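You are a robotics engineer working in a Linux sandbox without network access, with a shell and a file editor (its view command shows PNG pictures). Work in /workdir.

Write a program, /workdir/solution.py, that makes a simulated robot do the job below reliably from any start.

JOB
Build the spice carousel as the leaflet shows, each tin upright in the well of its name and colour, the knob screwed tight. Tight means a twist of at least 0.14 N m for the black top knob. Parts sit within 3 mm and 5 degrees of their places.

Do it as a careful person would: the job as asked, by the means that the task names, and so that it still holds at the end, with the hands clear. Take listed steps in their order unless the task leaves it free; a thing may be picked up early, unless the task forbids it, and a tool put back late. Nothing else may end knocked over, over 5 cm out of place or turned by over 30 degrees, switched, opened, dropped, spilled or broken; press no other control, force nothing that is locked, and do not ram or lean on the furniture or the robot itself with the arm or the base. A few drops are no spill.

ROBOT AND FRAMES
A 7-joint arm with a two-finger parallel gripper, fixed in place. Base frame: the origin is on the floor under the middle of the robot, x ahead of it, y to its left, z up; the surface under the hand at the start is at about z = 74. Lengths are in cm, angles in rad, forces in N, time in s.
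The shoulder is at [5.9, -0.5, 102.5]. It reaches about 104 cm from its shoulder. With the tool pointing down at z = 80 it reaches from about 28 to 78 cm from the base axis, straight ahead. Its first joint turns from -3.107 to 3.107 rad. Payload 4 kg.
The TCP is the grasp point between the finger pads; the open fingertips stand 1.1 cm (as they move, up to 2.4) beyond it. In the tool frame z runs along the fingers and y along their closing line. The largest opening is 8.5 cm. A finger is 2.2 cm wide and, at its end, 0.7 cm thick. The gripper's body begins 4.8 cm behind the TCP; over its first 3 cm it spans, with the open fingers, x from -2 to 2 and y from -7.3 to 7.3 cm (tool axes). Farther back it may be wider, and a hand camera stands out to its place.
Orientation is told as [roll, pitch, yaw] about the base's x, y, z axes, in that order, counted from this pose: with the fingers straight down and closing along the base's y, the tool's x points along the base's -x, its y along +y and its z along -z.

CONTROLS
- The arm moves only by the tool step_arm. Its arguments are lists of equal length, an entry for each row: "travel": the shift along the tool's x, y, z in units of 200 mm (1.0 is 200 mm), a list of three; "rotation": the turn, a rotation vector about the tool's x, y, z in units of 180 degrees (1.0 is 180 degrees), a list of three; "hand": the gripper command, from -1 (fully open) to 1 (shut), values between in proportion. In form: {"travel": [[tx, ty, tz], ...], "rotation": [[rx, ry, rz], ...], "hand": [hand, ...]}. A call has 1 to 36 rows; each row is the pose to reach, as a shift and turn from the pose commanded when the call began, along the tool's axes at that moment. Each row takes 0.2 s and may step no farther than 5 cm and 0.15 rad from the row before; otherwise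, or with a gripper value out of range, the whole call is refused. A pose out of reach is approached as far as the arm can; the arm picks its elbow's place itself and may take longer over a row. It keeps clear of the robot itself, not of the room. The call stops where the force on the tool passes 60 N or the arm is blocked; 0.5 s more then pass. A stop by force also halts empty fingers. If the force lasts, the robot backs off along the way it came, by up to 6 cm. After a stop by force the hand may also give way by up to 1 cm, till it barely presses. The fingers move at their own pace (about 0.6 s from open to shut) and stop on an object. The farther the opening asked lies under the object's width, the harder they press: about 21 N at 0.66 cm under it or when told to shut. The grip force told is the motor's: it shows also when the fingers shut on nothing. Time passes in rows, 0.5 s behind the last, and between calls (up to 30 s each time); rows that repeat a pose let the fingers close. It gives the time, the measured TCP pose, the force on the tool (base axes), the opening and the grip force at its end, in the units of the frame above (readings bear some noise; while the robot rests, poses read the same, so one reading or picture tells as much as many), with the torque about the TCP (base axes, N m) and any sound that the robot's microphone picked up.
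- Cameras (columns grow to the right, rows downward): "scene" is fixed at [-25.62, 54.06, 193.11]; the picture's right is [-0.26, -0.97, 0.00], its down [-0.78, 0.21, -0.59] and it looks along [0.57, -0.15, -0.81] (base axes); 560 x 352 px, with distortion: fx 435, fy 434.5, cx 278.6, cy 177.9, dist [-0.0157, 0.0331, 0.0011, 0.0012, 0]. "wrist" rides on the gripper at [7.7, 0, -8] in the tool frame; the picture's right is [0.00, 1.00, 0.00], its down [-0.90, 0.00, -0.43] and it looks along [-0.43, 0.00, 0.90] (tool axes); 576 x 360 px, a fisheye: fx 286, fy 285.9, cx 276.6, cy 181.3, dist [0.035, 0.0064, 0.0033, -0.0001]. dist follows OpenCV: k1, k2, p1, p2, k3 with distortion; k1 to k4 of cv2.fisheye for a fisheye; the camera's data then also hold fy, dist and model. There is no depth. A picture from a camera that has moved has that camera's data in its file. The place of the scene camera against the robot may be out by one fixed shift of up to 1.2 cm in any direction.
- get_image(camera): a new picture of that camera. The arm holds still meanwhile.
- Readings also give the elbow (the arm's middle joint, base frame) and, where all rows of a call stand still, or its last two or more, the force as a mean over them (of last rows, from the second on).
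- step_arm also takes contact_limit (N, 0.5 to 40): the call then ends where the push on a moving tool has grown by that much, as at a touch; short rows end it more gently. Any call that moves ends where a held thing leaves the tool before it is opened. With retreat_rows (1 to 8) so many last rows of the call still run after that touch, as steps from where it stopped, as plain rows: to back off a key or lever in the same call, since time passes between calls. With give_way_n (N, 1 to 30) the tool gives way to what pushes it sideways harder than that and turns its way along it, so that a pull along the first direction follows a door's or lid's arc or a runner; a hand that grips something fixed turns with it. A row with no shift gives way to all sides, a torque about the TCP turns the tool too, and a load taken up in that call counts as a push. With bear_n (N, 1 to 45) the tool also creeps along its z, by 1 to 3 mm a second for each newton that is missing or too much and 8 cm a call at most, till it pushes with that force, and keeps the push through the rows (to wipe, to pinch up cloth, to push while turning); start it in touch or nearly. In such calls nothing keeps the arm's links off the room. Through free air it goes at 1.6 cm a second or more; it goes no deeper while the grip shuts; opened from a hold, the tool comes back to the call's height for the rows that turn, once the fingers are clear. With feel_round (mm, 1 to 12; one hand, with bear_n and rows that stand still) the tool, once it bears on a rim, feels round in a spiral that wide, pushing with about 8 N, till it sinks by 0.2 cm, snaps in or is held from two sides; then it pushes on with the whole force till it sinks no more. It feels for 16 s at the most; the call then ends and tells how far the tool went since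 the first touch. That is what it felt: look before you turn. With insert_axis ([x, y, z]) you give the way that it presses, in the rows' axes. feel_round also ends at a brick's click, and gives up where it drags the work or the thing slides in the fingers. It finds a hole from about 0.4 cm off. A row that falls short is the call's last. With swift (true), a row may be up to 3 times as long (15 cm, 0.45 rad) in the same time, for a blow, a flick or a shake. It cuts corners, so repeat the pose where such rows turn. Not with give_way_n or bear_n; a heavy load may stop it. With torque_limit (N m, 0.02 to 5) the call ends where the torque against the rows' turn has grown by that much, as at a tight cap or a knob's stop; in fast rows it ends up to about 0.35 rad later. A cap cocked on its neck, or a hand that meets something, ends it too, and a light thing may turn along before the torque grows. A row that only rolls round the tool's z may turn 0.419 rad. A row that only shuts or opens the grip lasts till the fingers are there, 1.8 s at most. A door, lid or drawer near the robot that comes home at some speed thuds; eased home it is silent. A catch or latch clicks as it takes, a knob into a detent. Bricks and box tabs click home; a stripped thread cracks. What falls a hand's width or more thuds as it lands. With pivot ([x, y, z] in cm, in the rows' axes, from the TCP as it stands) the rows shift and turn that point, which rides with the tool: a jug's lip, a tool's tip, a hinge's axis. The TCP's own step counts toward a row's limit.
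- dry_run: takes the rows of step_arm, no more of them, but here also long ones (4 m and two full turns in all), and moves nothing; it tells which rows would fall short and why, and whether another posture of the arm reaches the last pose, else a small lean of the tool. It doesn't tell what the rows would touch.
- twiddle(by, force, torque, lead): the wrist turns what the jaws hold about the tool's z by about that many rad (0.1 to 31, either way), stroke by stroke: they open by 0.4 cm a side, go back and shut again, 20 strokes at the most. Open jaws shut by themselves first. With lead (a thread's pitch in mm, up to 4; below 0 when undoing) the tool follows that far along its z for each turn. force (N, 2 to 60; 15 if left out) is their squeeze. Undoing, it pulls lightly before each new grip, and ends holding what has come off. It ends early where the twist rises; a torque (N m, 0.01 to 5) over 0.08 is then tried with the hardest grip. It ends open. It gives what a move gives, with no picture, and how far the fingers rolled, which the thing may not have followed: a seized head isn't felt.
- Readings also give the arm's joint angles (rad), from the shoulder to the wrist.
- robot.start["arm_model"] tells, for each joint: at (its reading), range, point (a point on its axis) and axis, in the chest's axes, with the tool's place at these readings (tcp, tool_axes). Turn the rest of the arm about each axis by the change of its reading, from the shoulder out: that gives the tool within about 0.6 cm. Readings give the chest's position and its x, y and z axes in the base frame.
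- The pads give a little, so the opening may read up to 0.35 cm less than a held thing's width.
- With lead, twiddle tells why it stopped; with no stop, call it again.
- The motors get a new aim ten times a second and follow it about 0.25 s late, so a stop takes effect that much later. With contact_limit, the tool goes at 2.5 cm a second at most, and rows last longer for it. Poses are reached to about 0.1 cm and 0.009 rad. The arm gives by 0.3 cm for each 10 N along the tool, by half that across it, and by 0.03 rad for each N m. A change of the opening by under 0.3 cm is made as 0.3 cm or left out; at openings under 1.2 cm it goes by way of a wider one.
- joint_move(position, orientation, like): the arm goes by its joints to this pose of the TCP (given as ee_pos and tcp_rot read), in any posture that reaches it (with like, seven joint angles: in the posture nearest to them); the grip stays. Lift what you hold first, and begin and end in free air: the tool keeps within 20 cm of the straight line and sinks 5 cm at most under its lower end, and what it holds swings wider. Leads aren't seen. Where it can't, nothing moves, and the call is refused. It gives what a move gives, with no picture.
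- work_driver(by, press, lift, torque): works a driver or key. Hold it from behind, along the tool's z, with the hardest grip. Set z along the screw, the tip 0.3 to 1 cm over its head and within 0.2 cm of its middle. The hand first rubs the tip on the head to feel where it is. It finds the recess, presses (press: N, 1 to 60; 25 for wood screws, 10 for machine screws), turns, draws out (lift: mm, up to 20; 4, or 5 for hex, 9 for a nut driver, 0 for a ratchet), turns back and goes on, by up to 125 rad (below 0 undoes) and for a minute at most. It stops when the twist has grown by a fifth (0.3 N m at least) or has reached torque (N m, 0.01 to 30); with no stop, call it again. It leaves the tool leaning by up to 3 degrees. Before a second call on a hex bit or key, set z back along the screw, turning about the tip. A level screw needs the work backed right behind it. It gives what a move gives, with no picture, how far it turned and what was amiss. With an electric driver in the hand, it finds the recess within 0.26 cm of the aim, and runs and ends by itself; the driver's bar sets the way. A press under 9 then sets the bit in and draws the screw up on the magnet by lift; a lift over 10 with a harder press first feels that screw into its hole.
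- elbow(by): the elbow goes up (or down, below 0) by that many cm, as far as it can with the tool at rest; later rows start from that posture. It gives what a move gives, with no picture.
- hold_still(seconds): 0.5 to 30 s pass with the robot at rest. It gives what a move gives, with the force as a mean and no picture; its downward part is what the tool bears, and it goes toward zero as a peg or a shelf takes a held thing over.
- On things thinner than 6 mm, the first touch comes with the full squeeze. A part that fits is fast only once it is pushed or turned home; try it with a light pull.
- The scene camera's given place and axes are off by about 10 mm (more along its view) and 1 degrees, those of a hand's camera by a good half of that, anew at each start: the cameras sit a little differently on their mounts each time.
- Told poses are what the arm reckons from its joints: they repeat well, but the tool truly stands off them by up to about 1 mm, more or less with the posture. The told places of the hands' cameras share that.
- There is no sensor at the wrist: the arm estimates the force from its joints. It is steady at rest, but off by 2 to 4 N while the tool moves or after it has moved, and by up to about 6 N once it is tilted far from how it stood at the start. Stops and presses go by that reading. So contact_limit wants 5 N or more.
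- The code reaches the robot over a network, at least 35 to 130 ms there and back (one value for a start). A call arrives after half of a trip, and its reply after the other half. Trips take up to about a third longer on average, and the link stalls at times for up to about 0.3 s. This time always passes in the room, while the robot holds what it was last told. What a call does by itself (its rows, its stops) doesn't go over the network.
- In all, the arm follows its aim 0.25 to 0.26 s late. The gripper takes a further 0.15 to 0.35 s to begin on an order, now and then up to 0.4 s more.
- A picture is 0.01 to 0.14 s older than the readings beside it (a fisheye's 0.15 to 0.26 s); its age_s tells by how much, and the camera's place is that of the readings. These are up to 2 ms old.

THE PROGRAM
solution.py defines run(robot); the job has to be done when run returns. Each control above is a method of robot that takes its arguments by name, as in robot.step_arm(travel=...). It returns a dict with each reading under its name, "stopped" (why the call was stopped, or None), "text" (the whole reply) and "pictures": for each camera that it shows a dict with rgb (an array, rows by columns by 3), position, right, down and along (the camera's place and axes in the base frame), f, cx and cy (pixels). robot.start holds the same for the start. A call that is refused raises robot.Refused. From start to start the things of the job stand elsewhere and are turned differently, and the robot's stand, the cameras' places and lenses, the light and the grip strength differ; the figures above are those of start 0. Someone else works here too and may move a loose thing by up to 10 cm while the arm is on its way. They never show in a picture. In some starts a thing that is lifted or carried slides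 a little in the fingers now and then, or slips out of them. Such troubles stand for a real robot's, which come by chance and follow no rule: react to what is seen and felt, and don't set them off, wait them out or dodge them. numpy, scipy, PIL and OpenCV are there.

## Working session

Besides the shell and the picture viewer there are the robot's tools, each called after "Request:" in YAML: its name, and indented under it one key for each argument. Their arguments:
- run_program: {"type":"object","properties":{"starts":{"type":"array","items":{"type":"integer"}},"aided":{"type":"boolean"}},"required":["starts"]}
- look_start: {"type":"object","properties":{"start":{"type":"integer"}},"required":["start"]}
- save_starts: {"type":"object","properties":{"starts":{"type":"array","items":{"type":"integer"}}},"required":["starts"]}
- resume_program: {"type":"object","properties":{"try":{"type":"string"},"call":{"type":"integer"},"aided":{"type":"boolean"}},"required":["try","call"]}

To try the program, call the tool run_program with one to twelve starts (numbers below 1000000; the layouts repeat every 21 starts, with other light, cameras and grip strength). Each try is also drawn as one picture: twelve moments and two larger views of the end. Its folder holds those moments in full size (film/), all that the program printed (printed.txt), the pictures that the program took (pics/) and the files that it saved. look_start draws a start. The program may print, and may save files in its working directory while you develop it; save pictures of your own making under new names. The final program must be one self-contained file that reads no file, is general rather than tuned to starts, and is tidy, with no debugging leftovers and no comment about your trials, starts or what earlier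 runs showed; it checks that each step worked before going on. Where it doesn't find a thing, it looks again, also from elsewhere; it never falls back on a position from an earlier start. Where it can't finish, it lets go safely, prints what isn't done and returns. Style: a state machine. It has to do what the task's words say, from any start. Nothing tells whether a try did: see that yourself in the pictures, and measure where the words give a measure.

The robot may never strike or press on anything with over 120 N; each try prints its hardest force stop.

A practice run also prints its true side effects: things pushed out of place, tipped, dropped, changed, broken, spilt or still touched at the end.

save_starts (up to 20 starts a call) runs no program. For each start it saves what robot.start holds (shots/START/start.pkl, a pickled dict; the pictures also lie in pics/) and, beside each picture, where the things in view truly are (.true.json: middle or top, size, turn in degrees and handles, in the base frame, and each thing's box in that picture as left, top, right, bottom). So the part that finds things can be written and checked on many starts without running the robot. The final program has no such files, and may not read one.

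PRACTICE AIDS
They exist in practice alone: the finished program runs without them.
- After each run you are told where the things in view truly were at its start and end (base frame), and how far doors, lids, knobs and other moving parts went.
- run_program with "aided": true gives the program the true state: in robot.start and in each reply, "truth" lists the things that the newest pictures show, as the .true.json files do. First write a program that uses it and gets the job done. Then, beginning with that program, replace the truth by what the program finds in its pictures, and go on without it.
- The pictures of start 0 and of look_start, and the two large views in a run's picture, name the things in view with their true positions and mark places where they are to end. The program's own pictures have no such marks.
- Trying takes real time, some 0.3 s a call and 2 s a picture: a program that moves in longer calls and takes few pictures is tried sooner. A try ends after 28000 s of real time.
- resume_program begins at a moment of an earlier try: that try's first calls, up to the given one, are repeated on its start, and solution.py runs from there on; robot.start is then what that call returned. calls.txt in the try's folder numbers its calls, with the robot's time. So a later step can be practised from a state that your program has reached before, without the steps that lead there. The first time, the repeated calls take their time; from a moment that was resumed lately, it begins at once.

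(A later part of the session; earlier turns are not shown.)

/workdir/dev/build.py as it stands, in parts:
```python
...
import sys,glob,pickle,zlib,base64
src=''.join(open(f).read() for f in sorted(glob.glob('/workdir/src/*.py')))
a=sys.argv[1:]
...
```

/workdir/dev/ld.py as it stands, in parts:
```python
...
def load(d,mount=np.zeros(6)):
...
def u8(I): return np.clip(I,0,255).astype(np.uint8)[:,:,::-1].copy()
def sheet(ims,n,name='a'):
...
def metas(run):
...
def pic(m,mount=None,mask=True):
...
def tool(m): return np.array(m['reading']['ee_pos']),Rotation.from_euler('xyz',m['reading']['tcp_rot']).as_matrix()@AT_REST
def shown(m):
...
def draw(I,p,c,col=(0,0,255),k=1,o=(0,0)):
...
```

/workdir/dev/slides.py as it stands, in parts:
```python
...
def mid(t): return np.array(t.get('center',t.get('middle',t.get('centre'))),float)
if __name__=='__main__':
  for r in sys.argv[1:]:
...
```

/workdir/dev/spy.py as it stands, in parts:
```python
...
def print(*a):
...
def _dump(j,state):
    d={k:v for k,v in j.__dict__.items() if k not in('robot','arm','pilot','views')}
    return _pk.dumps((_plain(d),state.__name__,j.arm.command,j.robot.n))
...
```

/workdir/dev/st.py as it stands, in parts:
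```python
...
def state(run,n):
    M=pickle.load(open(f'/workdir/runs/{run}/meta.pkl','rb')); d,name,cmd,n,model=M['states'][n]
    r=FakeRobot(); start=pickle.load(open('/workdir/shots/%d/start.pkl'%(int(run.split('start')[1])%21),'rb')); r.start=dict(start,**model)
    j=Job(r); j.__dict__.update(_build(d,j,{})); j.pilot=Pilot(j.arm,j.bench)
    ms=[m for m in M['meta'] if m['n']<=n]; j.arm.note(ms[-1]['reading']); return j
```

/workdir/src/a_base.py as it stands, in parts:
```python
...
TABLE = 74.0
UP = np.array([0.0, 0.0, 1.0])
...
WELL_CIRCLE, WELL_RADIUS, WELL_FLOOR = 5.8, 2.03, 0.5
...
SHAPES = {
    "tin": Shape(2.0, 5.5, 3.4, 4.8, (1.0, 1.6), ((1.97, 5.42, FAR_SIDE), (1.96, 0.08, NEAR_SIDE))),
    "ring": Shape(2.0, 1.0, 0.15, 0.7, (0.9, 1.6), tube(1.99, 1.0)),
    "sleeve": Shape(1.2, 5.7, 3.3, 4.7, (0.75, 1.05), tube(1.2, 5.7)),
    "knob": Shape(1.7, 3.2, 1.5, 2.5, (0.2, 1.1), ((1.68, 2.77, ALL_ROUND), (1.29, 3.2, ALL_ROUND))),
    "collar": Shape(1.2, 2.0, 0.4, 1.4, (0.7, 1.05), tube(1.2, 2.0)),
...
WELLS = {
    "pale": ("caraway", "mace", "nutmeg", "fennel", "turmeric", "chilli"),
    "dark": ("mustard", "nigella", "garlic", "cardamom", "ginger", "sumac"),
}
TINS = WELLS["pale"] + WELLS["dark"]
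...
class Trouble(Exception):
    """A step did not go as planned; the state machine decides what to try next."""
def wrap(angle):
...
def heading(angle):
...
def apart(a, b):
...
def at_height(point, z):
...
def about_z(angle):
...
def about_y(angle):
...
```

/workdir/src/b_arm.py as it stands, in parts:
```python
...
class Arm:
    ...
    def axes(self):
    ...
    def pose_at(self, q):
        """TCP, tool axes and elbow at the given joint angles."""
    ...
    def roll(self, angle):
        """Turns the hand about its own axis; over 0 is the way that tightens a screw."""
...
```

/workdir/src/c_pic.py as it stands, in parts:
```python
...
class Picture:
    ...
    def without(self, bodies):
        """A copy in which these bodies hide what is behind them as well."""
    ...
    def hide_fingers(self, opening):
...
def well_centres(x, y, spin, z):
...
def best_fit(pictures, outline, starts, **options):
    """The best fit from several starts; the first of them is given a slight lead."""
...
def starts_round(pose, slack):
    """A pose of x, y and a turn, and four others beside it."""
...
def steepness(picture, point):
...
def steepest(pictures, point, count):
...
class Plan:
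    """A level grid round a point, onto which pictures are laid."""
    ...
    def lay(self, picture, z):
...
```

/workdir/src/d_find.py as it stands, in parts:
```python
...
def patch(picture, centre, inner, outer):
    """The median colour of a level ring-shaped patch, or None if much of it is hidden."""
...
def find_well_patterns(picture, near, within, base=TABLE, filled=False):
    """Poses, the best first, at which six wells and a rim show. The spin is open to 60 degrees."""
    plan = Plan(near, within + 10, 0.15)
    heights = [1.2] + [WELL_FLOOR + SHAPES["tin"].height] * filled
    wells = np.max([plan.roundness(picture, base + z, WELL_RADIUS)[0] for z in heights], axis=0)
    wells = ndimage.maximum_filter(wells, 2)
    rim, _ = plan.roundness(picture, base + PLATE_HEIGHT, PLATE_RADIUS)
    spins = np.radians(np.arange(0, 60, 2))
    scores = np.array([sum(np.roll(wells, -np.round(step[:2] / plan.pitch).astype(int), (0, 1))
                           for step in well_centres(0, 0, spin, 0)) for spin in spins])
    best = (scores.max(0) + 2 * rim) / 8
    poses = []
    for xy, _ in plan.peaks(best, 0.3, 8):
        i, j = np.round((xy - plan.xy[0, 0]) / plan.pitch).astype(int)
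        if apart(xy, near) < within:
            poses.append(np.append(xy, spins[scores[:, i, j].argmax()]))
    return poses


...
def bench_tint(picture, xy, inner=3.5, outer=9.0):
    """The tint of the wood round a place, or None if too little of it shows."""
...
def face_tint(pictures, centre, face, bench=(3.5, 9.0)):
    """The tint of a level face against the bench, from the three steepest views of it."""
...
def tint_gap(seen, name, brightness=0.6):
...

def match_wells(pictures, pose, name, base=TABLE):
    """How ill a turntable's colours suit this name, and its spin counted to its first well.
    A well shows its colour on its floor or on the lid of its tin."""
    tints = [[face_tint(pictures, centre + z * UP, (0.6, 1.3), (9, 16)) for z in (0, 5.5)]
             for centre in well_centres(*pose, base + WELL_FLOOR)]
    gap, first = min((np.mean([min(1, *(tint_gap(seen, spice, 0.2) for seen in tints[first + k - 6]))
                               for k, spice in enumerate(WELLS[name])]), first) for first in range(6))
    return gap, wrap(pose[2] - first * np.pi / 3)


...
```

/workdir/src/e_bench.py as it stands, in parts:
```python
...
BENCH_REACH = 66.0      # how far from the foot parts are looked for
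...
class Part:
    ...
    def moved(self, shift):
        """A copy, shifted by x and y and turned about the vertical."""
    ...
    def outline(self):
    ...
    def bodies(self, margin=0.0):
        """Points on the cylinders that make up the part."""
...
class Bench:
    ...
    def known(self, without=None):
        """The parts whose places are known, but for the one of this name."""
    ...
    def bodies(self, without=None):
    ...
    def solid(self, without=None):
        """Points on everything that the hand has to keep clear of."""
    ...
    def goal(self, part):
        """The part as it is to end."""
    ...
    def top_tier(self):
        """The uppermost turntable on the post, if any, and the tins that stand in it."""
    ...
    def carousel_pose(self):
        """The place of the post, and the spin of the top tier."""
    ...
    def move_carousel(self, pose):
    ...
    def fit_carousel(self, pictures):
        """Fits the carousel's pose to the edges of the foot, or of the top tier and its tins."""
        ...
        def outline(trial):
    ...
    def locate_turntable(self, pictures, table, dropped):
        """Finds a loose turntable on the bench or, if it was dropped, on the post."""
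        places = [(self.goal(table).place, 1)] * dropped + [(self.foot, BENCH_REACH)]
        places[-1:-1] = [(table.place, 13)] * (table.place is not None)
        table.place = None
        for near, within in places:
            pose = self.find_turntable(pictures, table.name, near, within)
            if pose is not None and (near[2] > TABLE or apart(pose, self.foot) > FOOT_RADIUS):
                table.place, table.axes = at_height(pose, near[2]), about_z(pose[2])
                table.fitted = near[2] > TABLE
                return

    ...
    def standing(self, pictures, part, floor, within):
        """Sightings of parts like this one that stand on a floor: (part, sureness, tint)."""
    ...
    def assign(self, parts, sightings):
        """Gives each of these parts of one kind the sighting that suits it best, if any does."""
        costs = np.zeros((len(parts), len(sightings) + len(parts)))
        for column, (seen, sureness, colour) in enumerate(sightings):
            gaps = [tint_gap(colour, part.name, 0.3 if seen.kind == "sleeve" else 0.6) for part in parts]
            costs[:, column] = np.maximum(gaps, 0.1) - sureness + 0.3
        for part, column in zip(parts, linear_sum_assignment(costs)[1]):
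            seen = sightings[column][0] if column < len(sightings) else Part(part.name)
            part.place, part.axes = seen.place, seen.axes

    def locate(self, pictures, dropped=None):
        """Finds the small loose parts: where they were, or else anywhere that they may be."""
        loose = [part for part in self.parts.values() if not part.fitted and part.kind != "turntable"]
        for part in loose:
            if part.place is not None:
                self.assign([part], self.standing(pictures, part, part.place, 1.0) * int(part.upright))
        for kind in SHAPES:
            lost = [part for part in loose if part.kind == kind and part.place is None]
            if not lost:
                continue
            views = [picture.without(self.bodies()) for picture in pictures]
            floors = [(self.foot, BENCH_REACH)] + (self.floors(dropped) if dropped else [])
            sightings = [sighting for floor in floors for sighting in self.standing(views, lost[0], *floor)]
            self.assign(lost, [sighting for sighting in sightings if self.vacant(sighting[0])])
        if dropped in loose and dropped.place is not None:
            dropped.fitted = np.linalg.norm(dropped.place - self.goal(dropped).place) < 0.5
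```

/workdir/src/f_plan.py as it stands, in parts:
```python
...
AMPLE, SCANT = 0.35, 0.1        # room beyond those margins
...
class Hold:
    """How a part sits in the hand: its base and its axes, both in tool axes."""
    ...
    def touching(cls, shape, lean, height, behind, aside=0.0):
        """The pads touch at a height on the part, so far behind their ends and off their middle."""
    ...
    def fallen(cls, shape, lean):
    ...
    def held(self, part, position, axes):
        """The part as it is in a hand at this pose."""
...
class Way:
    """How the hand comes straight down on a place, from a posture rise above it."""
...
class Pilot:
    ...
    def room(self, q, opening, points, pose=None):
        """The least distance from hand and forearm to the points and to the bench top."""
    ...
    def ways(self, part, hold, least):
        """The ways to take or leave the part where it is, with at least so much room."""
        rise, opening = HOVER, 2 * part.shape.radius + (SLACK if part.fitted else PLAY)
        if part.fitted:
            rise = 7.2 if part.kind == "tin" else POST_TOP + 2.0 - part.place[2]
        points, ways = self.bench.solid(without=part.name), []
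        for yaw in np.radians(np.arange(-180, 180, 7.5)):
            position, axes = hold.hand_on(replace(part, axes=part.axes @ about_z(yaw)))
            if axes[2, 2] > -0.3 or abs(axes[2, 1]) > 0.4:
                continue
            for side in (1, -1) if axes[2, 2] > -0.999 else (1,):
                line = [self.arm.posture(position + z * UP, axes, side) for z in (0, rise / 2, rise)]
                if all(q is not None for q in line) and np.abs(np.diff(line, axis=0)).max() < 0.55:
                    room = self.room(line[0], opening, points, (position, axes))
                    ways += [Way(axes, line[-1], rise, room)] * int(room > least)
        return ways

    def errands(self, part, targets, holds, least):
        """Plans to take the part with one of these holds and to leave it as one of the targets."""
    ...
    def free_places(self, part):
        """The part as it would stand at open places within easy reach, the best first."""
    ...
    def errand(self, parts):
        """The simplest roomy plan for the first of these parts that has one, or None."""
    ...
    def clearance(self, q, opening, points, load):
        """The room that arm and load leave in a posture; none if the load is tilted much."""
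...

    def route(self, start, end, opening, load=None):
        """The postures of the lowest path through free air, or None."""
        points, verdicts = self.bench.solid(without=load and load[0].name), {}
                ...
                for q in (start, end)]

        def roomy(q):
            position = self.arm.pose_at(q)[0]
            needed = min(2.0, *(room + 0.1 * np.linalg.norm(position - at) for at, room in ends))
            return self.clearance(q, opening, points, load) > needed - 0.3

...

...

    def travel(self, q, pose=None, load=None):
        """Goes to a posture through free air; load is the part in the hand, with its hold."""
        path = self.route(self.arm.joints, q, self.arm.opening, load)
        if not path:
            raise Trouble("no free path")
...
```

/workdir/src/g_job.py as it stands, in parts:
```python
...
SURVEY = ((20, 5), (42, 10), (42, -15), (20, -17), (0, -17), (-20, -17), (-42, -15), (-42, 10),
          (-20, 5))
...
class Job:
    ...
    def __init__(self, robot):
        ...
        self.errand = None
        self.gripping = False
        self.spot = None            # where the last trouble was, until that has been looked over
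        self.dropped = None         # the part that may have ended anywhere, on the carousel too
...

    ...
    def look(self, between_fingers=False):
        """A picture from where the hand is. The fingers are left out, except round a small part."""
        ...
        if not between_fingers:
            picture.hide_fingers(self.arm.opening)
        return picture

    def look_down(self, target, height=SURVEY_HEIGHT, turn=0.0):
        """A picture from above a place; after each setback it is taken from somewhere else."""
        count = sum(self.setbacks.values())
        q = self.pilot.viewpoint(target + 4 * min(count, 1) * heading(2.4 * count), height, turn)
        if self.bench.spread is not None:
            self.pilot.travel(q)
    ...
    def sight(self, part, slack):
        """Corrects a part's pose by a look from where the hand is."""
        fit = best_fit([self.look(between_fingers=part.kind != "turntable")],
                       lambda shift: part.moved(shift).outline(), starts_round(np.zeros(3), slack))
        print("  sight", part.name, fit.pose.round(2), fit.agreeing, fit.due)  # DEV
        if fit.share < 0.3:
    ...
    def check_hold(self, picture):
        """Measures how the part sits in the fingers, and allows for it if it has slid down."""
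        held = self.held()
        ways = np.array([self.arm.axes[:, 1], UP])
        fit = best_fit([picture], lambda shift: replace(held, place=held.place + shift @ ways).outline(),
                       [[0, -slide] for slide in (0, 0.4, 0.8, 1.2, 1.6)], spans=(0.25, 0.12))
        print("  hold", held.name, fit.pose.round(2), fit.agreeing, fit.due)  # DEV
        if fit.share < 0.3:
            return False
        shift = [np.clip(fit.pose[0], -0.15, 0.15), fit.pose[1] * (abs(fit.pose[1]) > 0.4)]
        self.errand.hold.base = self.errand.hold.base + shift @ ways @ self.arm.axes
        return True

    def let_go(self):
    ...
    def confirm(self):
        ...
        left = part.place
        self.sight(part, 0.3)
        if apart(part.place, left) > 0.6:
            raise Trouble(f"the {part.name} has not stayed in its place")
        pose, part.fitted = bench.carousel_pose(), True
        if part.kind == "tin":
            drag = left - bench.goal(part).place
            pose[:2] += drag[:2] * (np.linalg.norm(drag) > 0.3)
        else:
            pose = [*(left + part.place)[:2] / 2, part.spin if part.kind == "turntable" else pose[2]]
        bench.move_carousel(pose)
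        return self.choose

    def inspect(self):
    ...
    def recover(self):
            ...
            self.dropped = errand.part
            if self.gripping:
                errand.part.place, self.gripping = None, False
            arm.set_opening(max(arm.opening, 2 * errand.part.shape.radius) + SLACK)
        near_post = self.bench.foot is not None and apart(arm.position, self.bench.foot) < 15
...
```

```bash
cd /workdir; grep -E "^  (sight|hold|carousel|seated|felt|set|caught|survey)|Trouble|^== (reach|recover)" runs/022_start3/log.txt | cut -c1-120 | tr '\n' ';' | sed 's/== reach/\n/g'
```

```text
  survey [] None;
 after #43 ('first ring', 55, '') 64s;  sight first ring [-0.03  0.15  0.  ] 81 81;  sight first ring [ 0.01 -0.02 -0.  ] 73 80;  hold first ring [-0.01 -0.13] 47 81;  carousel [0. 0. 0.] 0 0;  seated 0.01;  sight first ring [-0.02 -0.02  0.  ] 76 89;
 after #66 ('pale', 50, '') 100s;  sight pale [-0.13  0.01  0.  ] 141 174;  sight pale [-0.01 -0.03 -0.  ] 158 211;  hold pale [0.05 0.01] 141 233;  carousel [0. 0. 0.] 0 0;  seated -0.08;  sight pale [ 0.08 -0.01  0.  ] 107 153;
 after #89 ('caraway', 0, '') 131s;  sight caraway [-0.08  0.15 -0.  ] 48 48;  sight caraway [-0.02 -0.01  0.  ] 49 49;  hold caraway [0.03 0.01] 36 49;  carousel [-0.09  0.05 -0.01] 149 195;  seated 0.04;  sight caraway [-0.06 -0.12 -0.  ] 35 49;
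 after #113 ('mace', 0, '') 157s;  sight mace [-0.14  0.01  0.  ] 44 48;  sight mace [ 0.03  0.03 -0.  ] 44 48;  hold mace [ 0.03 -0.01] 33 48;  carousel [ 0.   -0.03 -0.  ] 140 187;  seated 0.05;  sight mace [-0.05  0.   -0.  ] 45 49;
 after #134 ('nutmeg', 0, '') 177s;  sight nutmeg [-0.01 -0.09  0.  ] 41 49;  sight nutmeg [ 0.04  0.03 -0.  ] 44 48;  hold nutmeg [ 0.02 -0.  ] 35 48;  carousel [-0.01  0.02 -0.  ] 146 195;  seated 0.06;  sight nutmeg [0.02 0.12 0.  ] 40 49;
 after #157 ('fennel', 0, '') 199s;  sight fennel [ 0.04 -0.02  0.  ] 43 49;  sight fennel [-0.03 -0.01 -0.  ] 45 48;  hold fennel [ 0.02 -0.  ] 35 48;  carousel [ 0.08 -0.04 -0.  ] 182 278;  seated 0.09;  sight fennel [-0.02 -0.05 -0.  ] 41 49;
 after #178 ('turmeric', 0, '') 221s;  sight turmeric [-0.13  0.03  0.  ] 44 48;  sight turmeric [ 0.02  0.03 -0.  ] 41 48;  hold turmeric [0.01 0.01] 38 48;  carousel [-0.06 -0.    0.  ] 159 239;  seated 0.08;  sight turmeric [-0.09 -0.07  0.  ] 41 49;
 after #201 ('chilli', 0, '') 246s;  sight chilli [-0.02  0.03 -0.  ] 46 49;  sight chilli [-0.04 -0.03 -0.  ] 47 49;  hold chilli [-0.    0.03] 30 49;  carousel [ 0.03 -0.04 -0.01] 97 124;  seated 0.11;  sight chilli [ 0.06 -0.12 -0.  ] 40 49;
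 after #225 ('sleeve', 30, '') 274s;  sight sleeve [-0.08 -0.01  0.  ] 52 73;  sight sleeve [-0.02 -0.03  0.  ] 56 72;  hold sleeve [0.05 0.02] 45 72;  carousel [0.06 0.07 0.  ] 134 154;  seated -0.08;  sight sleeve [ 0.03  0.09 -0.  ] 58 79;
 after #248 ('second ring', 30, '') 312s;  sight second ring [-0.13  0.12 -0.  ] 86 86;  sight second ring [ 0.   -0.01  0.  ] 77 85;  hold second ring [-0.01 -0.05] 68 86;  carousel [-0.03  0.   -0.01] 119 140;  seated 0.03;  sight second ring [ 0. -0. -0.] 78 89;
 after #269 ('dark', 0, '') 336s;  sight dark [-0.02  0.2  -0.  ] 237 342;  sight dark [-0.02 -0.04  0.  ] 172 286;  hold dark [ 0.02 -0.01] 103 303;  carousel [0. 0. 0.] 0 0;  seated 0.09;  sight dark [-0.03 -0.02 -0.13] 264 377;
 after #291 ('mustard', 0, '') 364s;  sight mustard [-0.01  0.08 -0.  ] 46 49;  sight mustard [ 0.01 -0.05 -0.  ] 42 49;  hold mustard [-0.02 -0.02] 36 49;  carousel [-0.01 -0.01 -0.01] 276 369;  seated 0.1;  sight mustard [-0.11 -0.06 -0.  ] 39 49;
 after #312 ('nigella', 0, '') 386s;  sight nigella [-0.07 -0.02  0.  ] 43 49;  sight nigella [0.01 0.01 0.  ] 44 49;  hold nigella [0.02 0.04] 32 49;  carousel [ 0.01 -0.02 -0.01] 116 184;  seated 0.08;  sight nigella [-0.15 -0.07  0.  ] 32 49;
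 after #335 ('garlic', 20, '') 410s;  sight garlic [-0.08  0.16  0.  ] 50 50;  sight garlic [ 0.03  0.02 -0.  ] 30 49;  hold garlic [ 0.05 -0.1 ] 35 49;  carousel [-0.03  0.03 -0.03] 77 97;  seated 0.14;  sight garlic [-0.25  0.04 -0.  ] 39 51;
 after #356 ('cardamom', 0, '') 431s;  sight cardamom [ 0.02 -0.06  0.  ] 42 49;  sight cardamom [-0.02  0.01  0.  ] 40 48;  hold cardamom [ 0.02 -0.02] 35 48;  carousel [-0.07  0.07  0.  ] 145 189;  seated 0.15;  sight cardamom [-0.12  0.23  0.  ] 47 49;
 after #380 ('ginger', 0, '') 457s;  sight ginger [0.03 0.04 0.  ] 42 49;  sight ginger [ 0.02  0.04 -0.  ] 45 49;  hold ginger [0.04 0.04] 30 48;  carousel [ 0.09 -0.09  0.  ] 147 243;  seated 0.2;  sight ginger [-0.02 -0.14 -0.  ] 27 49;
 after #401 ('sumac', 0, '') 480s;  sight sumac [ 0.01  0.02 -0.  ] 48 49;  sight sumac [ 0.03 -0.02  0.  ] 43 49;  hold sumac [ 0.01 -0.03] 31 49;  carousel [-0.06  0.07  0.01] 166 231;  seated 0.17;  sight sumac [-0.06  0.04 -0.  ] 36 49;
 after #424 ('collar', 30, '') 505s;  sight collar [-0.03 -0.    0.  ] 55 74;  sight collar [-0.05  0.05  0.  ] 42 72;  hold collar [ 0.02 -0.3 ] 36 72;  carousel [ 0.1  -0.02 -0.  ] 111 150;  seated 0.04;  sight collar [ 0.   -0.01  0.  ] 54 76;
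 after #448 ('knob', 0, 'ferry') 541s;  sight knob [-0.11  0.    0.  ] 56 83;  sight knob [-0.03  0.01 -0.  ] 66 83;Trouble in carry: no free path.;== recover after #460 ('knob', 0, 'ferry') 551s;  hold knob [0.02 0.01] 59 83;  set -0.03;
 after #468 ('knob', 0, '') 562s;  sight knob [-0.01 -0.06 -0.  ] 56 83;  sight knob [-0.03  0.01  0.  ] 68 83;  hold knob [ 0.01 -0.  ] 47 83;  carousel [-0.03  0.01  0.01] 114 174;  caught stopped in row 5: the force on the tool changed by as much as was asked; the commanded pose now lies on the row;  sight knob [ 0.02 -0.02 -0.  ] 62 83;
```

```bash
cd /workdir; cat > /tmp/t2.py <<'E'
exec(open('/workdir/dev/ld.py').read())
ms=metas('022_start4'); ims=[]
for m in ms:
    if m['part']=='pale' and m['state'] in('carry','grasp'):
        p=pic(m,mask=False); I=shown(m); pos,ax=tool(m)
        h=Hold(*m['hold']); part=h.held(Part('pale'),pos,ax) if m['state']=='carry' else Part('pale',m['place'],m['axes'])
        for c in part.outline(): draw(I,p,c)
        ims.append(I)
sheet(ims,3)
E
python3 /tmp/t2.py
```

```text
(no output)
```

View /workdir/v/a.png

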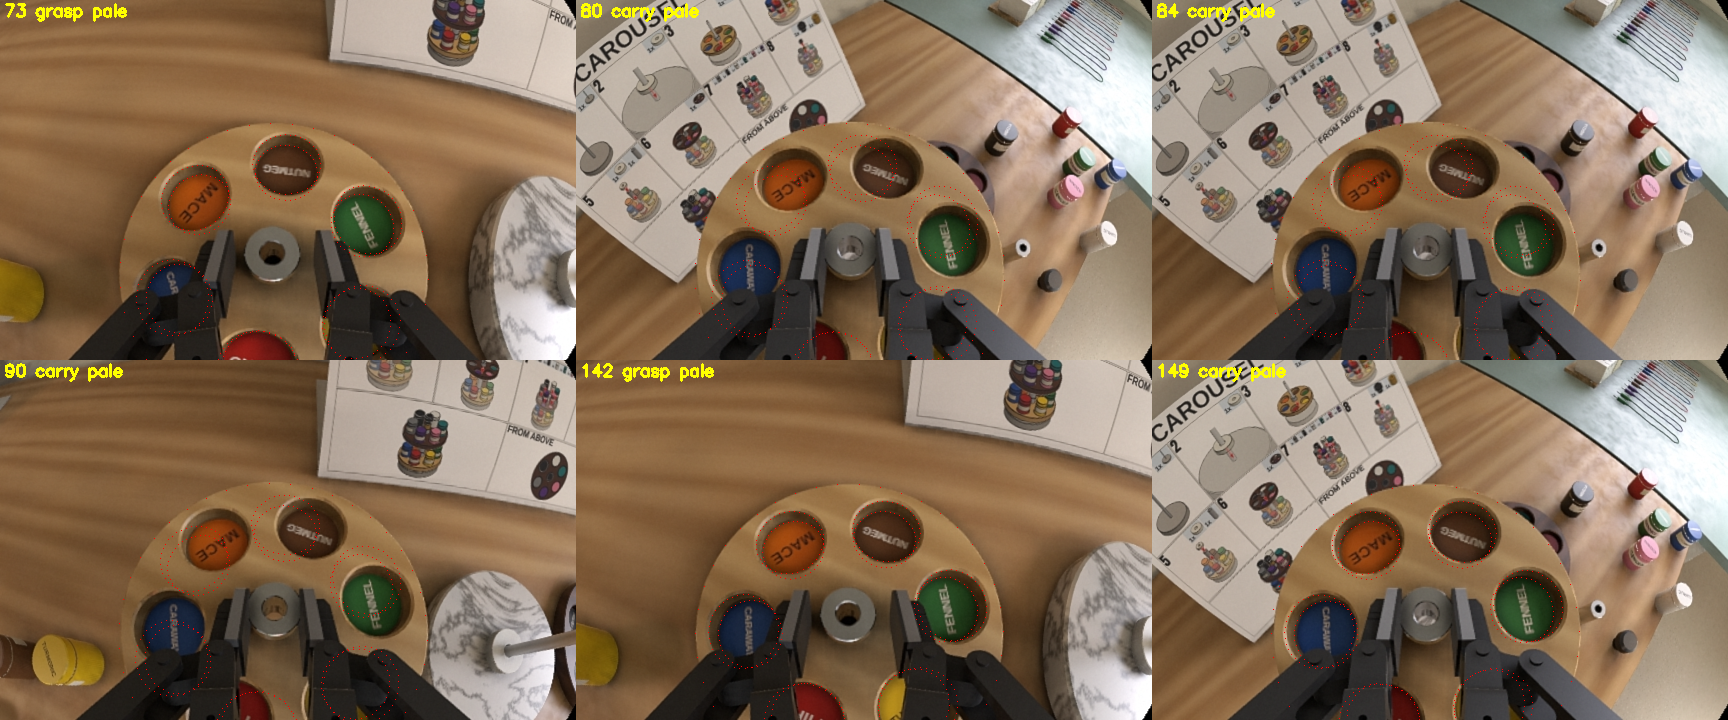

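```bash
cd /workdir; grep -n -A14 "== carry after #460" runs/022_start3/log.txt | cut -c1-200; cat > /tmp/t3.py <<'E'
exec(open('/workdir/dev/st.py').read())
M=pickle.load(open('runs/022_start3/meta.pkl','rb')); print([ (n,s[1]) for n,s in M['states'].items() if 445<n<470])
j=state('022_start3',460); e=j.errand
print(e.part.place,e.target.place,e.take.above,e.leave.above,e.take.room,e.leave.room)
P=j.pilot; pts=j.bench.solid(without='knob')
for q in (e.take.above,e.leave.above): print(P.clearance(q,3.4,pts,(e.part,e.hold)),P.room(q,3.4,pts))
print(P.route(e.take.above,e.leave.above,3.4,(e.part,e.hold)))
for s in np.linspace(0,1,9):
    q=e.take.above+(e.leave.above-e.take.above)*s; pos,ax,_=j.arm.pose_at(q); print(pos,np.degrees(np.arccos(e.hold.held(e.part,pos,ax).axes[2,2])))
print(j.arm.joints)
E
python3 /tmp/t3.py; grep -n "joint angles" runs/022_start3/calls.txt | head -2; sed -n 455,463p runs/022_start3/calls.txt | cut -c1-300
```

```text
449:== carry after #460 ('knob', 0, 'ferry') 551s
450-Trouble in carry: no free path.
451-== recover after #460 ('knob', 0, 'ferry') 551s
452-== carry after #461 ('knob', 0, 'ferry') 552s
453-   #462 joint_move  t764 [47.23  3.75 91.84] F [ 0.1  2.1 -0.6] gap 3.35 
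454-   #463 joint_move  t765 [47.27  3.74 85.75] F [1.9 1.7 1.4] gap 3.35 
455-   #465 picture
456-  hold knob [0.02 0.01] 59 83
457-== set_down after #465 ('knob', 0, 'ferry') 557s
458-   #466 step_arm {'contact_limit': 6} t770 [47.2   3.72 77.83] F [1.6 1.4 2.6] gap 3.35 stopped in row 10: TOUCH
459-  set -0.03
460-== choose after #468  561s
461-== reach after #468 ('knob', 0, '') 562s
462-   #470 joint_move  t776 [47.25  3.8  85.8 ] F [1.9 1.8 0.2] gap 4.83 
463-   #473 picture
[(446, 'confirm'), (448, 'reach'), (454, 'grasp'), (460, 'recover'), (461, 'carry'), (465, 'set_down'), (468, 'reach')]
455 751.9 s step_arm
456 754.8 s step_arm
457 755.6 s step_arm
458 755.7 s get_image
459 757.2 s step_arm
460 759.2 s step_arm
461 760.5 s step_arm
462 763.6 s joint_move
463 765.0 s joint_moveTraceback (most recent call last):
  File "/tmp/t3.py", line 3, in <module>
    j=state('022_start3',460); e=j.errand
  File "<string>", line 8, in state
  File "<string>", line 10, in _build
  File "<string>", line 5, in _build
AttributeError: 'Job' object has no attribute 'step'
```

```bash
cd /workdir; sed -i "s/if k not in('robot','arm','pilot','views')}/if k not in('robot','arm','pilot','views','step')}/" dev/spy.py; sed -i 's/j=Job(r); j.__dict__/j=Job(r); j.step=None; j.__dict__/' dev/st.py; python3 /tmp/t3.py
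```

```text
[(446, 'confirm'), (448, 'reach'), (454, 'grasp'), (460, 'recover'), (461, 'carry'), (465, 'set_down'), (468, 'reach')]
[37.01  6.86 74.  ] [47.26  3.77 74.  ] [ 0.22  0.33  0.    2.19 -0.    0.63 -1.39] [ 0.09  0.49  0.    1.89 -0.    0.76 -0.61] 0.649818598778509 2.5352260214152
1.005318211732366 1.005318211732366
2.7790292125572496 2.7790292125572496
[array([ 0.22,  0.2 ,  0.  ,  2.1 , -0.  ,  0.84, -1.39]), array([ 0.09,  0.39,  0.  ,  1.81,  0.  ,  0.94, -0.61]), array([ 0.09,  0.49,  0.  ,  1.89, -0.  ,  0.76, -0.61])]
[37.14  6.85 85.87] 0.0
[38.46  6.61 85.9 ] 0.0
[39.76  6.32 85.93] 8.537736462515939e-07
[41.05  6.   85.94] 8.537736462515939e-07
[42.33  5.63 85.94] 0.0
[43.59  5.22 85.94] 0.0
[44.83  4.78 85.93] nan
[46.05  4.29 85.9 ] 0.0
[47.26  3.77 85.87] 0.0
[ 0.23  0.54  0.02  2.28 -0.03  0.33 -1.36]/tmp/t3.py:9: RuntimeWarning: invalid value encountered in arccos
  q=e.take.above+(e.leave.above-e.take.above)*s; pos,ax,_=j.arm.pose_at(q); print(pos,np.degrees(np.arccos(e.hold.held(e.part,pos,ax).axes[2,2])))
```

```bash
cd /workdir; cat > /tmp/p1.py <<'E'
import re
def sub(f,a,b):
    s=open('/workdir/src/'+f).read(); assert s.count(a)==1,(f,a,s.count(a)); open('/workdir/src/'+f,'w').write(s.replace(a,b))
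if __name__=='__main__':
  sub('d_find.py','''    heights = [1.2] + [WELL_FLOOR + SHAPES["tin"].height] * filled
''','''    heights = (1.2, WELL_FLOOR + SHAPES["tin"].height) if filled else (1.2,)
''')
  sub('d_find.py','''def match_wells(pictures, pose, name, base=TABLE):
    """How ill a turntable's colours suit this name, and its spin counted to its first well.
    A well shows its colour on its floor or on the lid of its tin."""
    tints = [[face_tint(pictures, centre + z * UP, (0.6, 1.3), (9, 16)) for z in (0, 5.5)]
             for centre in well_centres(*pose, base + WELL_FLOOR)]
    gap, first = min((np.mean([min(1, *(tint_gap(seen, spice, 0.2) for seen in tints[first + k - 6]))
                               for k, spice in enumerate(WELLS[name])]), first) for first in range(6))
    return gap, wrap(pose[2] - first * np.pi / 3)
''','''def well_gaps(pictures, pose, name, base=TABLE):
    """How ill the wells' colours suit this turntable, with each of them taken for its first.
    A well shows its colour on its floor or on the lid of its tin."""
    tints = [[face_tint(pictures, centre + z * UP, (0.6, 1.3), (9, 16)) for z in (0, 5.5)]
             for centre in well_centres(*pose, base + WELL_FLOOR)]
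    gaps = np.array([[min(1, *(tint_gap(seen, spice, 0.2) for seen in well)) for spice in WELLS[name]]
                     for well in tints])
    return np.array([np.trace(np.roll(gaps, -first, axis=0)) / 6 for first in range(6)])


def match_wells(pictures, pose, name, base=TABLE):
    """How ill the colours suit this turntable at best, and its spin counted to its first well."""
    gaps = well_gaps(pictures, pose, name, base)
    return gaps.min(), wrap(pose[2] - gaps.argmin() * np.pi / 3)
''')
  sub('f_plan.py','''                if all(q is not None for q in line) and np.abs(np.diff(line, axis=0)).max() < 0.55:
                    room = self.room(line[0], opening, points, (position, axes))
                    ways += [Way(axes, line[-1], rise, room)] * int(room > least)
''','''                if any(q is None for q in line) or np.abs(np.diff(line, axis=0)).max() > 0.55:
                    continue
                room = self.room(line[0], opening, points, (position, axes))
                if room > least and all(self.room(q, opening, points) > least for q in line[1:]):
                    ways.append(Way(axes, line[-1], rise, room))
''')
  sub('f_plan.py','''    def route(self, start, end, opening, load=None):
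        """The postures of the lowest path through free air, or None."""''','''    def route(self, start, end, opening, load=None, wanted=2.0):
        """The postures of the lowest path that leaves the room wanted, or None."""''')
  sub('f_plan.py','needed = min(2.0, *(','needed = min(wanted, *(')
  sub('f_plan.py','''        path = self.route(self.arm.joints, q, self.arm.opening, load)
''','''        leg = self.arm.joints, q, self.arm.opening, load
        path = self.route(*leg) or self.route(*leg, wanted=0.6)
''')
  sub('g_job.py','''        """Measures how the part sits in the fingers, and allows for it if it has slid down."""
        held = self.held()
        ways = np.array([self.arm.axes[:, 1], UP])
        fit = best_fit([picture], lambda shift: replace(held, place=held.place + shift @ ways).outline(),
                       [[0, -slide] for slide in (0, 0.4, 0.8, 1.2, 1.6)], spans=(0.25, 0.12))
        print("  hold", held.name, fit.pose.round(2), fit.agreeing, fit.due)  # DEV
        if fit.share < 0.3:
            return False
        shift = [np.clip(fit.pose[0], -0.15, 0.15), fit.pose[1] * (abs(fit.pose[1]) > 0.4)]
        self.errand.hold.base = self.errand.hold.base + shift @ ways @ self.arm.axes
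        return True
''','''        """Measures how the part sits in the fingers, and allows for it if it has slid or spun."""
        held, hold, axes = self.held(), self.errand.hold, self.arm.axes

        def shifted(aside, rise, spin):
            return replace(held, place=held.place + aside * axes[:, 1] + rise * UP,
                           axes=held.axes @ about_z(spin))

        spins = (0, -0.15, 0.15, -0.3, 0.3, -0.45, 0.45) if held.kind == "turntable" else (0,)
        fit = best_fit([picture], lambda shift: shifted(*shift).outline(),
                       product((0,), (0, -0.4, -0.8, -1.2, -1.6), spins), spans=(0.25, 0.12))
        print("  hold", held.name, fit.pose.round(2), fit.agreeing, fit.due)  # DEV
        if fit.share < 0.3:
            return False
        aside, rise, spin = fit.pose
        seen = shifted(np.clip(aside, -0.15, 0.15), rise if abs(rise) > 0.4 else 0, spin)
        hold.base, hold.axes = (seen.place - self.arm.position) @ axes, axes.T @ seen.axes
        self.errand.target.axes = self.errand.leave.axes @ hold.axes
        return True

    def check_carousel(self, picture, part):
        """Corrects the carousel's pose by a picture, if the hand and the part leave enough of it."""
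        bench = self.bench
        picture.hide_fingers(self.arm.opening)
        picture = picture.without(part.bodies(0.15))
        fit = bench.fit_carousel([picture])
        print("  carousel", (fit.pose - bench.carousel_pose()).round(2), fit.agreeing, fit.due)  # DEV
        if fit.due < 40:
            return
        if fit.share < 0.25:
            raise Trouble("the carousel is not where it was")
        bench.move_carousel(fit.pose)
        if part.kind == "tin":
            table, _ = bench.top_tier()
            gaps = well_gaps([picture], fit.pose, table.name, table.place[2])
            print("  wells", gaps.round(2))  # DEV
            if gaps[0] > gaps.min() + 0.1:
                raise Trouble("the turntable has spun")
''')
  sub('g_job.py','''        picture.hide_fingers(self.arm.opening)
        fit = bench.fit_carousel([picture.without(self.held().bodies(0.15))])
        print("  carousel", (fit.pose - bench.carousel_pose()).round(2), fit.agreeing, fit.due)  # DEV
        if fit.due > 40:
            if fit.share < 0.25:
                raise Trouble("the carousel is not where it was")
            bench.move_carousel(fit.pose)
        target.place''','''        self.check_carousel(picture, self.held())
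        target.place''')
  sub('g_job.py','''        """Corrects a part's pose by a look from where the hand is."""
        fit = best_fit([self.look(between_fingers=part.kind != "turntable")],
                       lambda shift: part.moved(shift).outline(), starts_round(np.zeros(3), slack))
''','''        """Corrects a part's pose by a look from where the hand is, and gives the picture."""
        picture = self.look(between_fingers=part.kind != "turntable")
        spins = (-0.15, 0.15, -0.3, 0.3) if part.kind == "turntable" else ()
        fit = best_fit([picture], lambda shift: part.moved(shift).outline(),
                       starts_round(np.zeros(3), slack) + [spin * UP for spin in spins])
''')
  sub('g_job.py','''        part.place, part.axes = seen.place, seen.axes

    # ---- the part in the hand''','''        part.place, part.axes = seen.place, seen.axes
        return picture

    # ---- the part in the hand''')
  sub('g_job.py','''        self.sight(part, 0.3)
        if apart(part.place, left) > 0.6:
            raise Trouble(f"the {part.name} has not stayed in its place")
        pose, part.fitted = bench.carousel_pose(), True
        if part.kind == "tin":
            drag = left - bench.goal(part).place
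            pose[:2] += drag[:2] * (np.linalg.norm(drag) > 0.3)
        else:
            pose = [*(left + part.place)[:2] / 2, part.spin if part.kind == "turntable" else pose[2]]
        bench.move_carousel(pose)
        return self.choose
''','''        picture = self.sight(part, 0.3)
        if part.kind != "turntable":
            self.check_carousel(picture, part)
        print("  off", (part.place - left).round(2), (part.place - bench.goal(part).place).round(2))  # DEV
        if apart(part.place, left if part.kind == "turntable" else bench.goal(part).place) > 0.6:
            raise Trouble(f"the {part.name} has not stayed in its place")
        part.fitted = True
        pose = bench.carousel_pose()
        if part.kind != "tin":
            pose[:2] = (left + part.place)[:2] / 2
        bench.move_carousel(pose)
        return self.choose
''')
  sub('g_job.py','''            if self.gripping:
                errand.part.place, self.gripping = None, False
''','''            self.gripping = False
''')
  sub('e_bench.py','''        places = [(self.goal(table).place, 1)] * dropped + [(self.foot, BENCH_REACH)]
        places[-1:-1] = [(table.place, 13)] * (table.place is not None)
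        table.place = None
        for near, within in places:
''','''        places = [(self.goal(table).place, 1)] if dropped else []
        if table.place is not None:
            places.append((at_height(table.place, TABLE), 13))
        places += [(at_height(picture.place, TABLE), 20) for picture in pictures]
        table.place = None
        for near, within in places:
''')
  sub('e_bench.py','table.fitted = near[2] > TABLE\n','table.fitted = bool(near[2] > TABLE)\n')
  sub('e_bench.py','dropped.fitted = np.linalg.norm(dropped.place - self.goal(dropped).place) < 0.5','dropped.fitted = bool(np.linalg.norm(dropped.place - self.goal(dropped).place) < 0.5)')
E
python3 /tmp/p1.py
cat > dev/h_lay.py <<'E'

# experiment: lay parts down on purpose, then take survey pictures
_todo=['nutmeg','garlic','sumac','mustard','nigella','mace','sleeve','collar','knob']
_st={'surveyed':False}
def _HOOK(j,state):
    if state.__name__=='choose':
        while _todo:
            part=j.bench.parts[_todo.pop(0)]; sh=part.shape; rng=np.random.default_rng(len(_todo))
            places=j.pilot.free_places(part)
            lying=[Part(part.name,p.place+sh.radius*UP-sh.height/2*heading(a),about_z(a)@about_y(np.pi/2)) for p in places[:3] for a in rng.permutation(8)*np.pi/4+.3]
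            holds=[Hold.touching(sh,l,.72*sh.height,.45*sh.radius) for l in np.radians([50,40,30])]+[Hold.standing(sh,l) for l in np.radians([50,40,30])]
            e=next(j.pilot.errands(part,lying,holds,SCANT),None)
            print('lay',part.name,e and (e.target.place,e.target.axes[:,2]))
            if e: j.errand=e; return j.reach
        for p in j.bench.known(): print(p.name,p.place,p.axes[:,2])
        b=j.bench
        for u,v in SURVEY: j.look_down(b.foot+about_z(b.along)@[u,v,0])
        for p in b.known():
            if not p.upright:
                for t in (0,2.1,4.2): j.look_down(p.middle+10*heading(t),30)
        return None
    return False
E
python3 dev/build.py dev dev/h_lay.py
```

```text
(no output)
```

Request:
run_program:
  starts: [3,5]
  aided: true

```text
start 3: the program ran to its end; ended at 134 s after 70 calls; force stops 0; side effects: none; picture: runs/023_start3/film.png
truly, at the start (base frame, cm): carousel foot middle [43.3, 19.8, 84.3], turned -40.0 degrees; chilli tin middle [70.8, -14.9, 76.7], turned 134.0 degrees; turmeric tin middle [5.0, 53.5, 76.7], turned -123.0 degrees; fennel tin middle [67.4, -9.2, 76.7], turned -180.0 degrees; nutmeg tin middle [17.1, 39.0, 76.7], turned -145.0 degrees; mace tin middle [21.6, 57.3, 76.7], turned -118.0 degrees; caraway tin middle [55.8, 7.5, 76.7], turned -32.0 degrees; pale wooden turntable middle [35.6, 44.9, 75.8], turned -43.0 degrees; white bearing ring middle [45.3, 60.0, 74.5], turned 113.0 degrees; sumac tin middle [16.1, 30.4, 76.7], turned -38.0 degrees; ginger tin middle [57.3, -0.3, 76.7], turned -129.0 degrees; cardamom tin middle [31.3, 31.0, 76.7], turned 38.0 degrees; garlic tin middle [82.4, 11.2, 76.7], turned -65.0 degrees; nigella tin middle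 [54.7, -9.7, 76.7], turned -35.0 degrees; mustard tin middle [15.8, 50.0, 76.7], turned -15.0 degrees; dark wooden turntable middle [67.7, 17.2, 75.8], turned -45.0 degrees
truly, at the end (base frame, cm): carousel foot middle [43.3, 19.8, 84.3], turned -40.0 degrees; chilli tin middle [70.8, -14.9, 76.7], turned 134.0 degrees; turmeric tin middle [5.0, 53.5, 76.7], turned -123.0 degrees; fennel tin middle [67.4, -9.2, 76.7], turned -180.0 degrees; nutmeg tin middle [17.1, 39.0, 76.7], turned -145.0 degrees; mace tin middle [21.6, 57.3, 76.7], turned -118.0 degrees; caraway tin middle [55.8, 7.5, 76.7], turned -32.0 degrees; pale wooden turntable middle [35.6, 44.9, 75.8], turned -43.0 degrees; white bearing ring middle [45.3, 60.0, 74.5], turned 113.0 degrees; sumac tin middle [16.1, 30.4, 76.7], turned -38.0 degrees; ginger tin middle [57.3, -0.3, 76.7], turned -129.0 degrees; cardamom tin middle [31.3, 31.0, 76.7], turned 38.0 degrees; garlic tin middle [82.4, 11.2, 76.7], turned -65.0 degrees; nigella tin middle [54.7, -9.7, 76.7], turned -35.0 degrees; mustard tin middle [15.8, 50.0, 76.7], turned -15.0 degrees; dark wooden turntable middle [67.7, 17.2, 75.8], turned -45.0 degrees
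Done in 506 s, 70 calls, fitted 0

start 5: the program ran to its end; ended at 186 s after 107 calls; force stops 0; side effects: none; picture: runs/023_start5/film.png
truly, at the start (base frame, cm): carousel foot middle [49.7, 19.8, 84.3], turned 136.0 degrees; chilli tin middle [75.9, -5.2, 76.7], turned 172.0 degrees; turmeric tin middle [39.9, 8.4, 76.7], turned 130.0 degrees; fennel tin middle [84.7, -2.9, 76.7], turned -138.0 degrees; nutmeg tin middle [26.6, 62.2, 76.7], turned 2.0 degrees; mace tin middle [37.1, 58.3, 76.7], turned -80.0 degrees; caraway tin middle [44.1, 3.1, 76.7], turned 95.0 degrees; pale wooden turntable middle [40.1, 37.3, 75.8], turned -44.0 degrees; white bearing ring middle [17.6, 34.8, 74.5], turned -177.0 degrees; sumac tin middle [7.2, 43.5, 76.7], turned 139.0 degrees; ginger tin middle [78.4, -16.1, 76.7], turned 119.0 degrees; cardamom tin middle [27.4, 50.2, 76.7], turned 1.0 degrees; garlic tin middle [65.9, -15.3, 76.7], turned -154.0 degrees; nigella tin middle [94.6, 1.7, 76.7], turned -54.0 degrees; mustard tin middle [19.6, 56.7, 76.7], turned -157.0 degrees; dark wooden turntable middle [67.5, 10.0, 75.8], turned -47.0 degrees
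truly, at the end (base frame, cm): carousel foot middle [49.7, 19.8, 84.3], turned 136.0 degrees; chilli tin middle [75.9, -5.2, 76.7], turned 172.0 degrees; turmeric tin middle [39.9, 8.4, 76.7], turned 130.0 degrees; fennel tin middle [84.7, -2.9, 76.7], turned -138.0 degrees; nutmeg tin middle [26.6, 62.2, 76.7], turned 2.0 degrees; mace tin middle [37.1, 58.3, 76.7], turned -80.0 degrees; caraway tin middle [44.1, 3.1, 76.7], turned 95.0 degrees; pale wooden turntable middle [40.1, 37.3, 75.8], turned -44.0 degrees; white bearing ring middle [17.6, 34.8, 74.5], turned -177.0 degrees; sumac tin middle [7.2, 43.5, 76.7], turned 139.0 degrees; ginger tin middle [78.4, -16.1, 76.7], turned 119.0 degrees; cardamom tin middle [27.4, 50.2, 76.7], turned 1.0 degrees; garlic tin middle [65.9, -15.3, 76.7], turned -154.0 degrees; nigella tin middle [94.6, 1.7, 76.7], turned -54.0 degrees; mustard tin middle [19.6, 56.7, 76.7], turned -157.0 degrees; dark wooden turntable middle [67.5, 10.0, 75.8], turned -47.0 degrees
Trouble in survey: not found: turmeric.
Done in 503 s, 107 calls, fitted 0
```

```bash
cd /workdir; grep -v -E "picture|joint_move" runs/023_start5/log.txt | cut -c1-150 | head -50; cat > /tmp/t4.py <<'E'
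exec(open('/workdir/dev/st.py').read())
M=pickle.load(open('runs/023_start3/meta.pkl','rb')); n=max(M['states']); j=state('023_start3',n); P=j.pilot
part=j.bench.parts['nutmeg']; sh=part.shape
p=P.free_places(part)[0]; print(p.place)
for l in (60,50,40,30):
  hold=Hold.fallen(sh,np.radians(l)); print(l,hold.base,len(P.ways(part,hold,SCANT)))
  for a in np.arange(8)*np.pi/4:
    t=Part(part.name,p.place+sh.radius*UP-sh.height/2*heading(a),about_z(a)@about_y(np.pi/2))
    w=P.ways(t,hold,-5); print('   ',round(a,1),len(w),max([x.room for x in w],default=None),t.place,t.axes[:,2])
E
python3 /tmp/t4.py
```

```text
== find_foot after #0  0s
== calibrate after #4  5s
calibrated 0.2553652566054566 0.9601917862892151 [-0.59  0.89  0.05  0.01 -0.   -0.  ] [49.73 19.82  0.02  0.    0.07  0.04] {('pale', 0): (np.float64
== survey after #13  21s
  survey ['turmeric'] None
Trouble in survey: not found: turmeric.
== recover after #40  62s
== survey after #41  68s
  survey [] None
== choose after #80  103s
lay nutmeg None
lay garlic None
lay sumac None
lay mustard None
lay nigella None
lay mace None
lay sleeve None
lay collar None
lay knob None
first ring [17.6  34.82 74.  ] [0. 0. 1.]
pale [40.14 37.35 74.  ] [0. 0. 1.]
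sleeve [22.6  40.69 74.  ] [0. 0. 1.]
second ring [54.98  4.44 74.  ] [0. 0. 1.]
dark [67.73 10.14 74.  ] [0. 0. 1.]
collar [53.1  -3.68 74.  ] [0. 0. 1.]
knob [34.35 16.44 74.  ] [0. 0. 1.]
caraway [44.23  3.19 74.  ] [0. 0. 1.]
mace [36.98 58.57 74.  ] [0. 0. 1.]
nutmeg [26.48 62.32 74.  ] [0. 0. 1.]
fennel [84.73 -2.68 74.  ] [0. 0. 1.]
turmeric [39.97  8.36 74.  ] [0. 0. 1.]
chilli [76.1  -5.06 74.  ] [0. 0. 1.]
mustard [19.48 56.82 74.  ] [0. 0. 1.]
nigella [94.48  1.94 74.  ] [0. 0. 1.]
garlic [ 66.1  -15.18  74.  ] [0. 0. 1.]
cardamom [27.35 50.32 74.  ] [0. 0. 1.]
ginger [ 78.6  -16.06  74.  ] [0. 0. 1.]
sumac [ 6.98 43.57 74.  ] [0. 0. 1.]
Done in 503 s, 107 calls, fitted 0
[21.27 37.73 74.  ]
60 [-3.43  0.    3.38] 28
    0.0 11 2.469690136911543 [18.52 37.73 76.  ] [1. 0. 0.]
    0.8 7 2.6372549006543267 [19.32 35.78 76.  ] [0.71 0.71 0.  ]
    1.6 7 1.9460260449754787 [21.27 34.98 76.  ] [0. 1. 0.]
    2.4 11 1.3654423987258846 [23.21 35.78 76.  ] [-0.71  0.71  0.  ]
    3.1 10 0.07306054450393162 [24.02 37.73 76.  ] [-1.  0.  0.]
    3.9 4 0.07306054450393162 [23.21 39.67 76.  ] [-0.71 -0.71  0.  ]
    4.7 4 0.07306054450393162 [21.27 40.48 76.  ] [-0. -1.  0.]
    5.5 10 0.2682963530313891 [19.32 39.67 76.  ] [ 0.71 -0.71  0.  ]
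50 [-3.03  0.    3.94] 43
    0.0 12 1.3428486789334357 [18.52 37.73 76.  ] [1. 0. 0.]
    0.8 7 1.3459201477555807 [19.32 35.78 76.  ] [0.71 0.71 0.  ]
    1.6 7 0.37618199250987094 [21.27 34.98 76.  ] [0. 1. 0.]
    2.4 12 1.0834562152930074 [23.21 35.78 76.  ] [-0.71  0.71  0.  ]
    3.1 12 -0.19108732496938785 [24.02 37.73 76.  ] [-1.  0.  0.]
    3.9 2 -1.320194533126326 [23.21 39.67 76.  ] [-0.71 -0.71  0.  ]
    4.7 2 -1.320194533126326 [21.27 40.48 76.  ] [-0. -1.  0.]
    5.5 10 -0.3933286845607441 [19.32 39.67 76.  ] [ 0.71 -0.71  0.  ]
40 [-2.55  0.    4.43] 44
    0.0 12 -0.4 [18.52 37.73 76.  ] [1. 0. 0.]
    0.8 3 -0.4 [19.32 35.78 76.  ] [0.71 0.71 0.  ]
    1.6 3 -0.3642082337757944 [21.27 34.98 76.  ] [0. 1. 0.]
    2.4 12 0.4722209619657235 [23.21 35.78 76.  ] [-0.71  0.71  0.  ]
    3.1 11 -0.2 [24.02 37.73 76.  ] [-1.  0.  0.]
    3.9 0 None [23.21 39.67 76.  ] [-0.71 -0.71  0.  ]
    4.7 0 None [21.27 40.48 76.  ] [-0. -1.  0.]
    5.5 11 -0.3862800015557618 [19.32 39.67 76.  ] [ 0.71 -0.71  0.  ]
30 [-1.98  0.    4.83] 61
    0.0 12 -1.691093378600209 [18.52 37.73 76.  ] [1. 0. 0.]
    0.8 0 None [19.32 35.78 76.  ] [0.71 0.71 0.  ]
    1.6 0 None [21.27 34.98 76.  ] [0. 1. 0.]
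    2.4 12 -1.691093378600209 [23.21 35.78 76.  ] [-0.71  0.71  0.  ]
    3.1 11 -1.691093378600209 [24.02 37.73 76.  ] [-1.  0.  0.]
    3.9 0 None [23.21 39.67 76.  ] [-0.71 -0.71  0.  ]
    4.7 0 None [21.27 40.48 76.  ] [-0. -1.  0.]
    5.5 7 -1.9154168497521709 [19.32 39.67 76.  ] [ 0.71 -0.71  0.  ]
```

```bash
cd /workdir; cat > /tmp/t5.py <<'E'
exec(open('/workdir/dev/st.py').read())
ms=metas('023_start5'); mount=ms[-1]['mount']
pics=[pic(m,mount) for m in ms if 5<=m['n']<=40]
j=state('023_start5',41); b=j.bench
c=np.array([39.97,8.36,74])
for s in b.standing(pics,b.parts['turmeric'],c,1.5): print(s[0].place,s[1],s[2],{n:round(tint_gap(s[2],n),2) for n in TINS})
views=[p.without(b.bodies()) for p in pics]
for s in b.standing(views,b.parts['turmeric'],c,1.5): print(s[0].place,s[1],s[2])
ims=[]
for p in steepest(pics,c,6):
    print(steepness(p,c),face_tint([p],c+5.5*UP,(1,1.6)),patch(p,c+5.5*UP,1,1.6),bench_tint(p,c))
    ims.append(u8(Plan(c,8,.05).lay(p,79.5)[0]))
sheet(ims,6)
E
python3 /tmp/t5.py
```

```text
[39.97  8.48 74.  ] 0.7331684512975433 [-0.18 -0.41  0.13] {'caraway': 1.28, 'mace': 0.56, 'nutmeg': 0.61, 'fennel': 0.67, 'turmeric': 0.48, 'chilli': 1.27, 'mustard': 0.77, 'nigella': 0.9, 'garlic': 0.77, 'cardamom': 1.16, 'ginger': 0.93, 'sumac': 1.46}
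[39.97  8.48 74.  ] 0.7331684512975433 [-0.18 -0.41  0.13]
0.9981907071149027 [-0.13 -0.63  0.14] [250.52 233.98  81.41] [ 0.19 -0.34  5.06]
0.9342504007032565 [-0.18 -0.16  0.13] [254.49 254.16 150.49] [ 0.18 -0.33  5.29]
0.9334598214721956 [-0.18 -0.39  0.1 ] [254.55 254.31 118.06] [ 0.19 -0.33  5.25]
0.9226601528101006 [9. 9. 9.] None [ 0.2  -0.35  5.12]
0.9033826484205226 [9. 9. 9.] None [ 0.19 -0.34  5.23]
0.8820273195482159 [-0.13 -0.04  0.14] [254.73 254.61 193.14] [ 0.13 -0.22  5.35]
```

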